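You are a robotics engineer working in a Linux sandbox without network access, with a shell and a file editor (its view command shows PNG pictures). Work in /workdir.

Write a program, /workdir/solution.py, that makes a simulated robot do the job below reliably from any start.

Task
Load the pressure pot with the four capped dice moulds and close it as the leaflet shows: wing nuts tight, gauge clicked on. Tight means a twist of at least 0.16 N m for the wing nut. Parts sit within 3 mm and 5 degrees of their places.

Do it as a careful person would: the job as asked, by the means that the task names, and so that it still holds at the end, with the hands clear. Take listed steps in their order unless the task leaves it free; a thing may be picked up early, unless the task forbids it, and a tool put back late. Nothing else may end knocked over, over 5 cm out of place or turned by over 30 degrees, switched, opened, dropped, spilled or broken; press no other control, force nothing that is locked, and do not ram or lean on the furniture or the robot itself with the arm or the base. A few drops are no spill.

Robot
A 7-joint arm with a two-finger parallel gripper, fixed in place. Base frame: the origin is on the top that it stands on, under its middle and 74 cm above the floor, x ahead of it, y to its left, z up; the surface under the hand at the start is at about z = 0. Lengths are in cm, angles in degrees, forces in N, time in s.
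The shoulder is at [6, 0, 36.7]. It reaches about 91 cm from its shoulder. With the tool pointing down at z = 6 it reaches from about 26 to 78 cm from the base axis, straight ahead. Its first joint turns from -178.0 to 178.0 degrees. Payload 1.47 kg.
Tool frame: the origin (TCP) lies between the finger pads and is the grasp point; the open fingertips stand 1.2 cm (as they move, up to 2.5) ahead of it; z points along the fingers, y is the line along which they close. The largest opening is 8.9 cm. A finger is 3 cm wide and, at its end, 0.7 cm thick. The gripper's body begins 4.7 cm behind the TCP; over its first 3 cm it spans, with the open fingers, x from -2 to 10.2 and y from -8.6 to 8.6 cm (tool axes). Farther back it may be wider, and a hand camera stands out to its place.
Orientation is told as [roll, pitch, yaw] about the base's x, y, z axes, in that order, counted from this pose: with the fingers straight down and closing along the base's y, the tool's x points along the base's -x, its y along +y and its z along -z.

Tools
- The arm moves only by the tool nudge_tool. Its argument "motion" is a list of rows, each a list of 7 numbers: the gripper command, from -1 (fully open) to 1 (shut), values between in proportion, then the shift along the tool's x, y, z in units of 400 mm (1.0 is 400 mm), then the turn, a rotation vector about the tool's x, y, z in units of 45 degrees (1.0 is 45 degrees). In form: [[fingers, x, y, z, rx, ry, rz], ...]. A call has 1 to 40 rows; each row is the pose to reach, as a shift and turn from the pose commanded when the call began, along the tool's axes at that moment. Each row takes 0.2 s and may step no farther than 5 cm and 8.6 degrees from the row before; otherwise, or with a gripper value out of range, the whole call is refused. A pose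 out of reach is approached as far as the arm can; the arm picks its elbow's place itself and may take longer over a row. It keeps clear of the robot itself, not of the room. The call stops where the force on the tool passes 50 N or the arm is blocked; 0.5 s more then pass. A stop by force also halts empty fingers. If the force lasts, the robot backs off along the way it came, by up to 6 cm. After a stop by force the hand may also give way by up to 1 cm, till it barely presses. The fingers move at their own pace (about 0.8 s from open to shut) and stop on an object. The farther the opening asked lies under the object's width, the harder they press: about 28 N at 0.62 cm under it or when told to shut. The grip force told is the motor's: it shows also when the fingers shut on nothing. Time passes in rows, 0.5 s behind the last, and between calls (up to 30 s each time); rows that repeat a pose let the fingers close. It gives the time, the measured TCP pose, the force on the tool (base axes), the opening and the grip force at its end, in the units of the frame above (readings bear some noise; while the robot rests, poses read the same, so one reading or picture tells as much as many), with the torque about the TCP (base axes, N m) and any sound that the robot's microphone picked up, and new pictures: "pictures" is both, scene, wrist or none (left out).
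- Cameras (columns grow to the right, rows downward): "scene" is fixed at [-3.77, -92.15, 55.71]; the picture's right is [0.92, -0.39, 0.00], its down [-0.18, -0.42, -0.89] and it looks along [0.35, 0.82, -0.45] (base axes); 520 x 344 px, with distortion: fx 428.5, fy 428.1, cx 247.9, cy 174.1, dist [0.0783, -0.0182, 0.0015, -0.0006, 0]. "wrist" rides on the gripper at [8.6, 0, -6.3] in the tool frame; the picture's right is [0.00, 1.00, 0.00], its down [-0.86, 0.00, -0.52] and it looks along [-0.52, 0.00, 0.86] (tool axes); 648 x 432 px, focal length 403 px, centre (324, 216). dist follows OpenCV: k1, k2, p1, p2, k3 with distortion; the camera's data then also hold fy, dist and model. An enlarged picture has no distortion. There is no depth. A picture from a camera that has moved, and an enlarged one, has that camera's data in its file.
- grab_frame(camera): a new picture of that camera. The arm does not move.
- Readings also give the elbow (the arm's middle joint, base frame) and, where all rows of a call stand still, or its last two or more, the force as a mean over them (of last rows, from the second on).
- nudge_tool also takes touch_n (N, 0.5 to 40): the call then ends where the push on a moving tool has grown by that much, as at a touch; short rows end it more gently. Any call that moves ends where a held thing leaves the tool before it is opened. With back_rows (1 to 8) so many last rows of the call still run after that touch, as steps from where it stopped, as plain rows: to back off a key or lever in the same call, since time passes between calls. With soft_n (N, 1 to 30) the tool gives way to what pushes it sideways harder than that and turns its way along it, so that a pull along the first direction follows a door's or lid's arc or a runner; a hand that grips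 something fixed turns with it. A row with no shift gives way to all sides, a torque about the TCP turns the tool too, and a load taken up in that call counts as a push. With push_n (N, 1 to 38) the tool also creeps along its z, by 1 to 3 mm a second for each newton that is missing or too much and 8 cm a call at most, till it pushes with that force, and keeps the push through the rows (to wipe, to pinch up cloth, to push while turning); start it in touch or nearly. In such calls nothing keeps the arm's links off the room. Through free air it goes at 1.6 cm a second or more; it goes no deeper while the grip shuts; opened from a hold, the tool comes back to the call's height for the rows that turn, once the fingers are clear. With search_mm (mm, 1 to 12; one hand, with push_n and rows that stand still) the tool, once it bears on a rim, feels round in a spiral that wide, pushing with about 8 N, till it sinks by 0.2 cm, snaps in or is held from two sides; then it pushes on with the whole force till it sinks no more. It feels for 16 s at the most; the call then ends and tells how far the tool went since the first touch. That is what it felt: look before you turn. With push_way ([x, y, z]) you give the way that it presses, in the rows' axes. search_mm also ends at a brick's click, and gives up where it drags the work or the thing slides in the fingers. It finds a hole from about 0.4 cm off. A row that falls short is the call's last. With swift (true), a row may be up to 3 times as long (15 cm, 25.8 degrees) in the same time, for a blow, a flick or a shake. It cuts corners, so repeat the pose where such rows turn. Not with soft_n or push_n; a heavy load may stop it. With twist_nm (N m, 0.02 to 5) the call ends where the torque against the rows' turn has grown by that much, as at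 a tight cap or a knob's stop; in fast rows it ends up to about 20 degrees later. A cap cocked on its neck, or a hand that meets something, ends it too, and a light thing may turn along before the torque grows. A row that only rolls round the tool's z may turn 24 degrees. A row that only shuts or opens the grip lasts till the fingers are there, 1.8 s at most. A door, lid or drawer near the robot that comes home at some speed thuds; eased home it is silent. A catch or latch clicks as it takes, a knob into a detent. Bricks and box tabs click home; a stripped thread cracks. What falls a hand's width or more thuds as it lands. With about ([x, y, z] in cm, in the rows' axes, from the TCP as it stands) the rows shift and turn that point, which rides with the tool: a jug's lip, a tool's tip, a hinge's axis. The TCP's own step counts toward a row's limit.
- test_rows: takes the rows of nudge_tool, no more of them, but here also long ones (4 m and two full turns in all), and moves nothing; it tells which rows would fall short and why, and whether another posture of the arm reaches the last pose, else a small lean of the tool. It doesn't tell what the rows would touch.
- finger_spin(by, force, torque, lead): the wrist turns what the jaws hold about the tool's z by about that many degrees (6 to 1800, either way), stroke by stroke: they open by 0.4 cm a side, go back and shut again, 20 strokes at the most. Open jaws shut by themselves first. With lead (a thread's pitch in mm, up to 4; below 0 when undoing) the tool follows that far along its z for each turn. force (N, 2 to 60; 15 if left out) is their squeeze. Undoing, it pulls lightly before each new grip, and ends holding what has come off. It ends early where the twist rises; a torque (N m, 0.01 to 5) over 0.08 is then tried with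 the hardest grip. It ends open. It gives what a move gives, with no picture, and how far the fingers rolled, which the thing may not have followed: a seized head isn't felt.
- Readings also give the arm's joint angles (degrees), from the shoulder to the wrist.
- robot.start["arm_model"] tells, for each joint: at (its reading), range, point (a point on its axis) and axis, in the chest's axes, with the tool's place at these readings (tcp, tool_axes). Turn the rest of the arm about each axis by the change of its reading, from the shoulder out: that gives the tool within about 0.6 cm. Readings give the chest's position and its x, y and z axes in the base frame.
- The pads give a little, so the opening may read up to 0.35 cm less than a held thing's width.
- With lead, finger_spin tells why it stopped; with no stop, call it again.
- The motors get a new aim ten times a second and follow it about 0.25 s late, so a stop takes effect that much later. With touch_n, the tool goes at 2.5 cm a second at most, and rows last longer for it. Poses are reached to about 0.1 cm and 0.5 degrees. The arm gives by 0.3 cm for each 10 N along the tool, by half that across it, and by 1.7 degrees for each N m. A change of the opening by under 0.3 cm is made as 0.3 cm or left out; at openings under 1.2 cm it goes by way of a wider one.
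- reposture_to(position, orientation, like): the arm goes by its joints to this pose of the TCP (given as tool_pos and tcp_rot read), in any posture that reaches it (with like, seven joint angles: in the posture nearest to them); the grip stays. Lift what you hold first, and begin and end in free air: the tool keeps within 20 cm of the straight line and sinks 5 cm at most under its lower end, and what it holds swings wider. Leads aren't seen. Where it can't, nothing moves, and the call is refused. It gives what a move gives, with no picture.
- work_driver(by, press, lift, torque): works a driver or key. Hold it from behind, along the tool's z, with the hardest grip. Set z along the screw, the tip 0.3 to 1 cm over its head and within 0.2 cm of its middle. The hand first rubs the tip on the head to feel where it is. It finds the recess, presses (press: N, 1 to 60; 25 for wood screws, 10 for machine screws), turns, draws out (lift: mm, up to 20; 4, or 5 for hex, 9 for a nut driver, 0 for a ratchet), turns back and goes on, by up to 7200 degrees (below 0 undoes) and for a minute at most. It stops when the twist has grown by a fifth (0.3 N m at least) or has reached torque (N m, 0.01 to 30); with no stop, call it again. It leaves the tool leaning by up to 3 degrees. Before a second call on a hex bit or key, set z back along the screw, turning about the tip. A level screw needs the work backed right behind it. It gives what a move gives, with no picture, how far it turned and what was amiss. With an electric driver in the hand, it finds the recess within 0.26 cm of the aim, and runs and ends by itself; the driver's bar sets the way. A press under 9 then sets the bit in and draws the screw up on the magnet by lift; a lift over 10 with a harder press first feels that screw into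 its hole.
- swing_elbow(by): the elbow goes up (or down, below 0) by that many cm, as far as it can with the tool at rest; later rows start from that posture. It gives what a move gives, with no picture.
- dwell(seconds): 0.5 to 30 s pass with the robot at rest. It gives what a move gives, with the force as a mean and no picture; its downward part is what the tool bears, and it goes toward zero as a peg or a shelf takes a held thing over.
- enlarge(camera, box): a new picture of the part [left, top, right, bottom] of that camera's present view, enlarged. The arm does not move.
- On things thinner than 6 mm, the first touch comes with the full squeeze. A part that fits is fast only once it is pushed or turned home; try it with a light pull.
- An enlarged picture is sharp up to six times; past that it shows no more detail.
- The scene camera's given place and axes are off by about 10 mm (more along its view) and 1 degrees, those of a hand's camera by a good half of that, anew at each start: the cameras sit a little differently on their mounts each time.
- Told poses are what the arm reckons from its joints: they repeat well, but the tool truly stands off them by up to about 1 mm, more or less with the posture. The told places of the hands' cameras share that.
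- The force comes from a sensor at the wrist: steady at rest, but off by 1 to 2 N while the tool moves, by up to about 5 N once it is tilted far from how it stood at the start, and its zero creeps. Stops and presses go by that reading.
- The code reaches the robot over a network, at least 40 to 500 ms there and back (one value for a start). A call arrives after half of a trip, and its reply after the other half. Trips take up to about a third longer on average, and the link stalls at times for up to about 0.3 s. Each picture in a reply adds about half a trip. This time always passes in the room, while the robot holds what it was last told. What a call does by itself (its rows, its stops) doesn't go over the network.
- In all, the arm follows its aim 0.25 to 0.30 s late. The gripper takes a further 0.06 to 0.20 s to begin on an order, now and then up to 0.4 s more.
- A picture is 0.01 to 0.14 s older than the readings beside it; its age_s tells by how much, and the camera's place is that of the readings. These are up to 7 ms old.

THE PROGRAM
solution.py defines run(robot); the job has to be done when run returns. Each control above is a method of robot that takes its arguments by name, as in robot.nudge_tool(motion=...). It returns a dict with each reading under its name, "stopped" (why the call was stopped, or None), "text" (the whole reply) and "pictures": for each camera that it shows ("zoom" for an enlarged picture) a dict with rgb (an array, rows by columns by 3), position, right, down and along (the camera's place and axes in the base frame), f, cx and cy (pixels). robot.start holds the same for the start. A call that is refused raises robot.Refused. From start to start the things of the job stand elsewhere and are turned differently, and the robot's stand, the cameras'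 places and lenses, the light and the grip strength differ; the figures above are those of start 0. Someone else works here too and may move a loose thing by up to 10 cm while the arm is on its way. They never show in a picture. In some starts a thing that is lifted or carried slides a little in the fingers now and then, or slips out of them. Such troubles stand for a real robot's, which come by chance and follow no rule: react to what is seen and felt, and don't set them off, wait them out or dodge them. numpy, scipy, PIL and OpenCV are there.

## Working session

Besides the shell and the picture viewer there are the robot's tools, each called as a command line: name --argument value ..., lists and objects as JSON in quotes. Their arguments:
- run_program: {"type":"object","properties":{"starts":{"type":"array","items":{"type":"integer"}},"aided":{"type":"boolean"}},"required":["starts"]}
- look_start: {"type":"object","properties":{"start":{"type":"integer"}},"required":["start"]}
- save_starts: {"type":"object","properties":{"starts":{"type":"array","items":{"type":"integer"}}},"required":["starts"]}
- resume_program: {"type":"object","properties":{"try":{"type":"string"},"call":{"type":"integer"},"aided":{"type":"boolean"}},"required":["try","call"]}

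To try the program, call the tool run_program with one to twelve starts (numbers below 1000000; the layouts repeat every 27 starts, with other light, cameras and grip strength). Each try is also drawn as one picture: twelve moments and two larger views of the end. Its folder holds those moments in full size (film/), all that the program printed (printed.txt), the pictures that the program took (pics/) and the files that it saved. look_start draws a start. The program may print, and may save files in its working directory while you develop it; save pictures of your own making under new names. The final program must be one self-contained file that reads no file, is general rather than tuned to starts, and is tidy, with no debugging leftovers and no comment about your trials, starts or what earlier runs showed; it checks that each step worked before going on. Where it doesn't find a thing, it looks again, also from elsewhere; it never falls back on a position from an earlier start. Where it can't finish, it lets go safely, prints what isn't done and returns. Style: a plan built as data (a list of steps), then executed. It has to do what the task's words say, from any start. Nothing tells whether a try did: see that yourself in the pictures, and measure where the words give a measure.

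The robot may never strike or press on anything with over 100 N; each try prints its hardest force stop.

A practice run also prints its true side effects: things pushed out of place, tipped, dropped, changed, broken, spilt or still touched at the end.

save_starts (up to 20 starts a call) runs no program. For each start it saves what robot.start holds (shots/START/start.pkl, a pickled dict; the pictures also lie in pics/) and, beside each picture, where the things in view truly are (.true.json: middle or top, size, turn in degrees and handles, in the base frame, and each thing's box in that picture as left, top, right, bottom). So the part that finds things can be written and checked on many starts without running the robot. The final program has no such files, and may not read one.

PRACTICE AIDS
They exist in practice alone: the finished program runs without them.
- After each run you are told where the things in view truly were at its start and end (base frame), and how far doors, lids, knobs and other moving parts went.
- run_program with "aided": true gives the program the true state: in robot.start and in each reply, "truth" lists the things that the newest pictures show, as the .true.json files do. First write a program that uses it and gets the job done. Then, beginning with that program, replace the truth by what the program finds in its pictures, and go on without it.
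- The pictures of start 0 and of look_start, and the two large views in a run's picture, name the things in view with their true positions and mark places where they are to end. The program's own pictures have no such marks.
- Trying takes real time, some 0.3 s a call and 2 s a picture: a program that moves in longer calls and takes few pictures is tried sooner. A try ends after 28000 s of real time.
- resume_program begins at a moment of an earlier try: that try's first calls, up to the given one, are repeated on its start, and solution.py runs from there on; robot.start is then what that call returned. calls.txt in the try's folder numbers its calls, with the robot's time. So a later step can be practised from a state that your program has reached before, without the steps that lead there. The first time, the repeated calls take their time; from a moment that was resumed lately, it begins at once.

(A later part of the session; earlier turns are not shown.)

View /workdir/runs/041_start133/film.png

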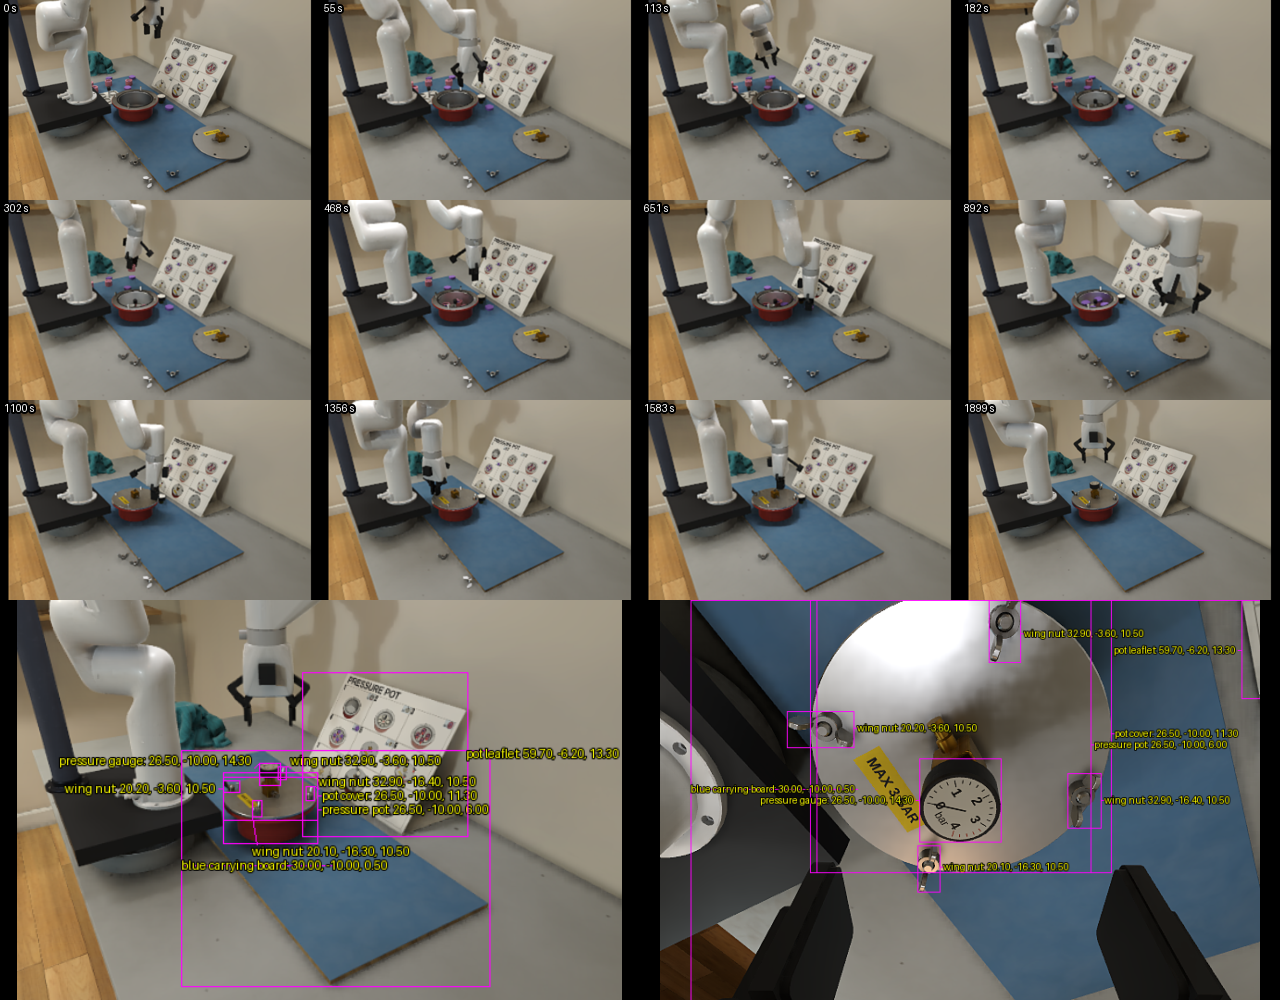

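View /workdir/runs/041_start112/film.png

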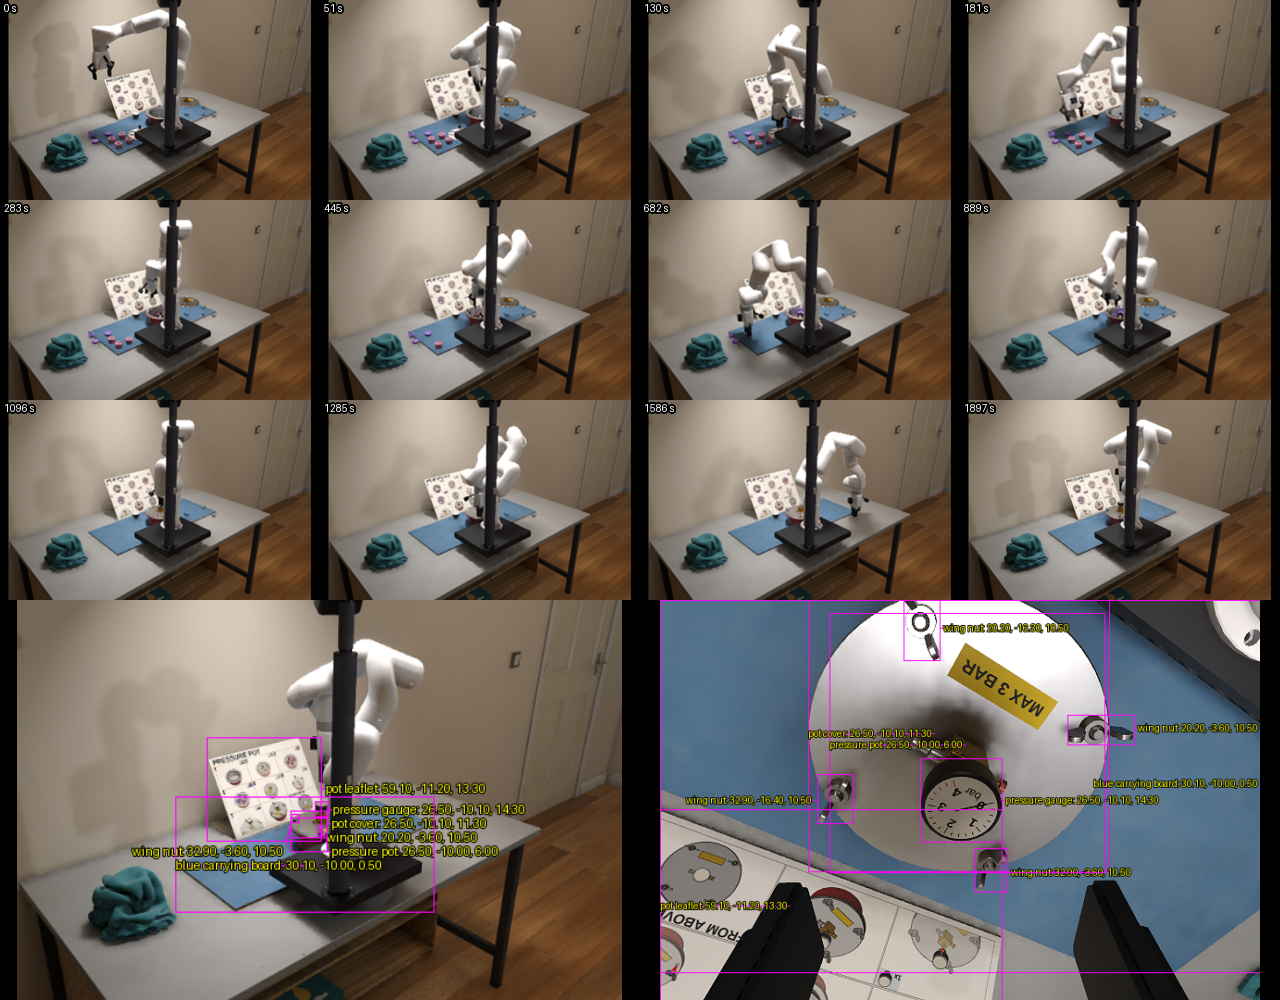

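```bash
cd /workdir; md5sum solution.py final_v2.py runs/041_start*/solution.py; grep -nE "open\(|np\.load|pickle|imwrite|DEV|DEBUG|truth" solution.py; python3 -m py_compile solution.py && echo ok
```

```text
838ed49d60d33e27143c54daf31af190  solution.py
838ed49d60d33e27143c54daf31af190  final_v2.py
838ed49d60d33e27143c54daf31af190  runs/041_start112/solution.py
838ed49d60d33e27143c54daf31af190  runs/041_start133/solution.py
ok
```

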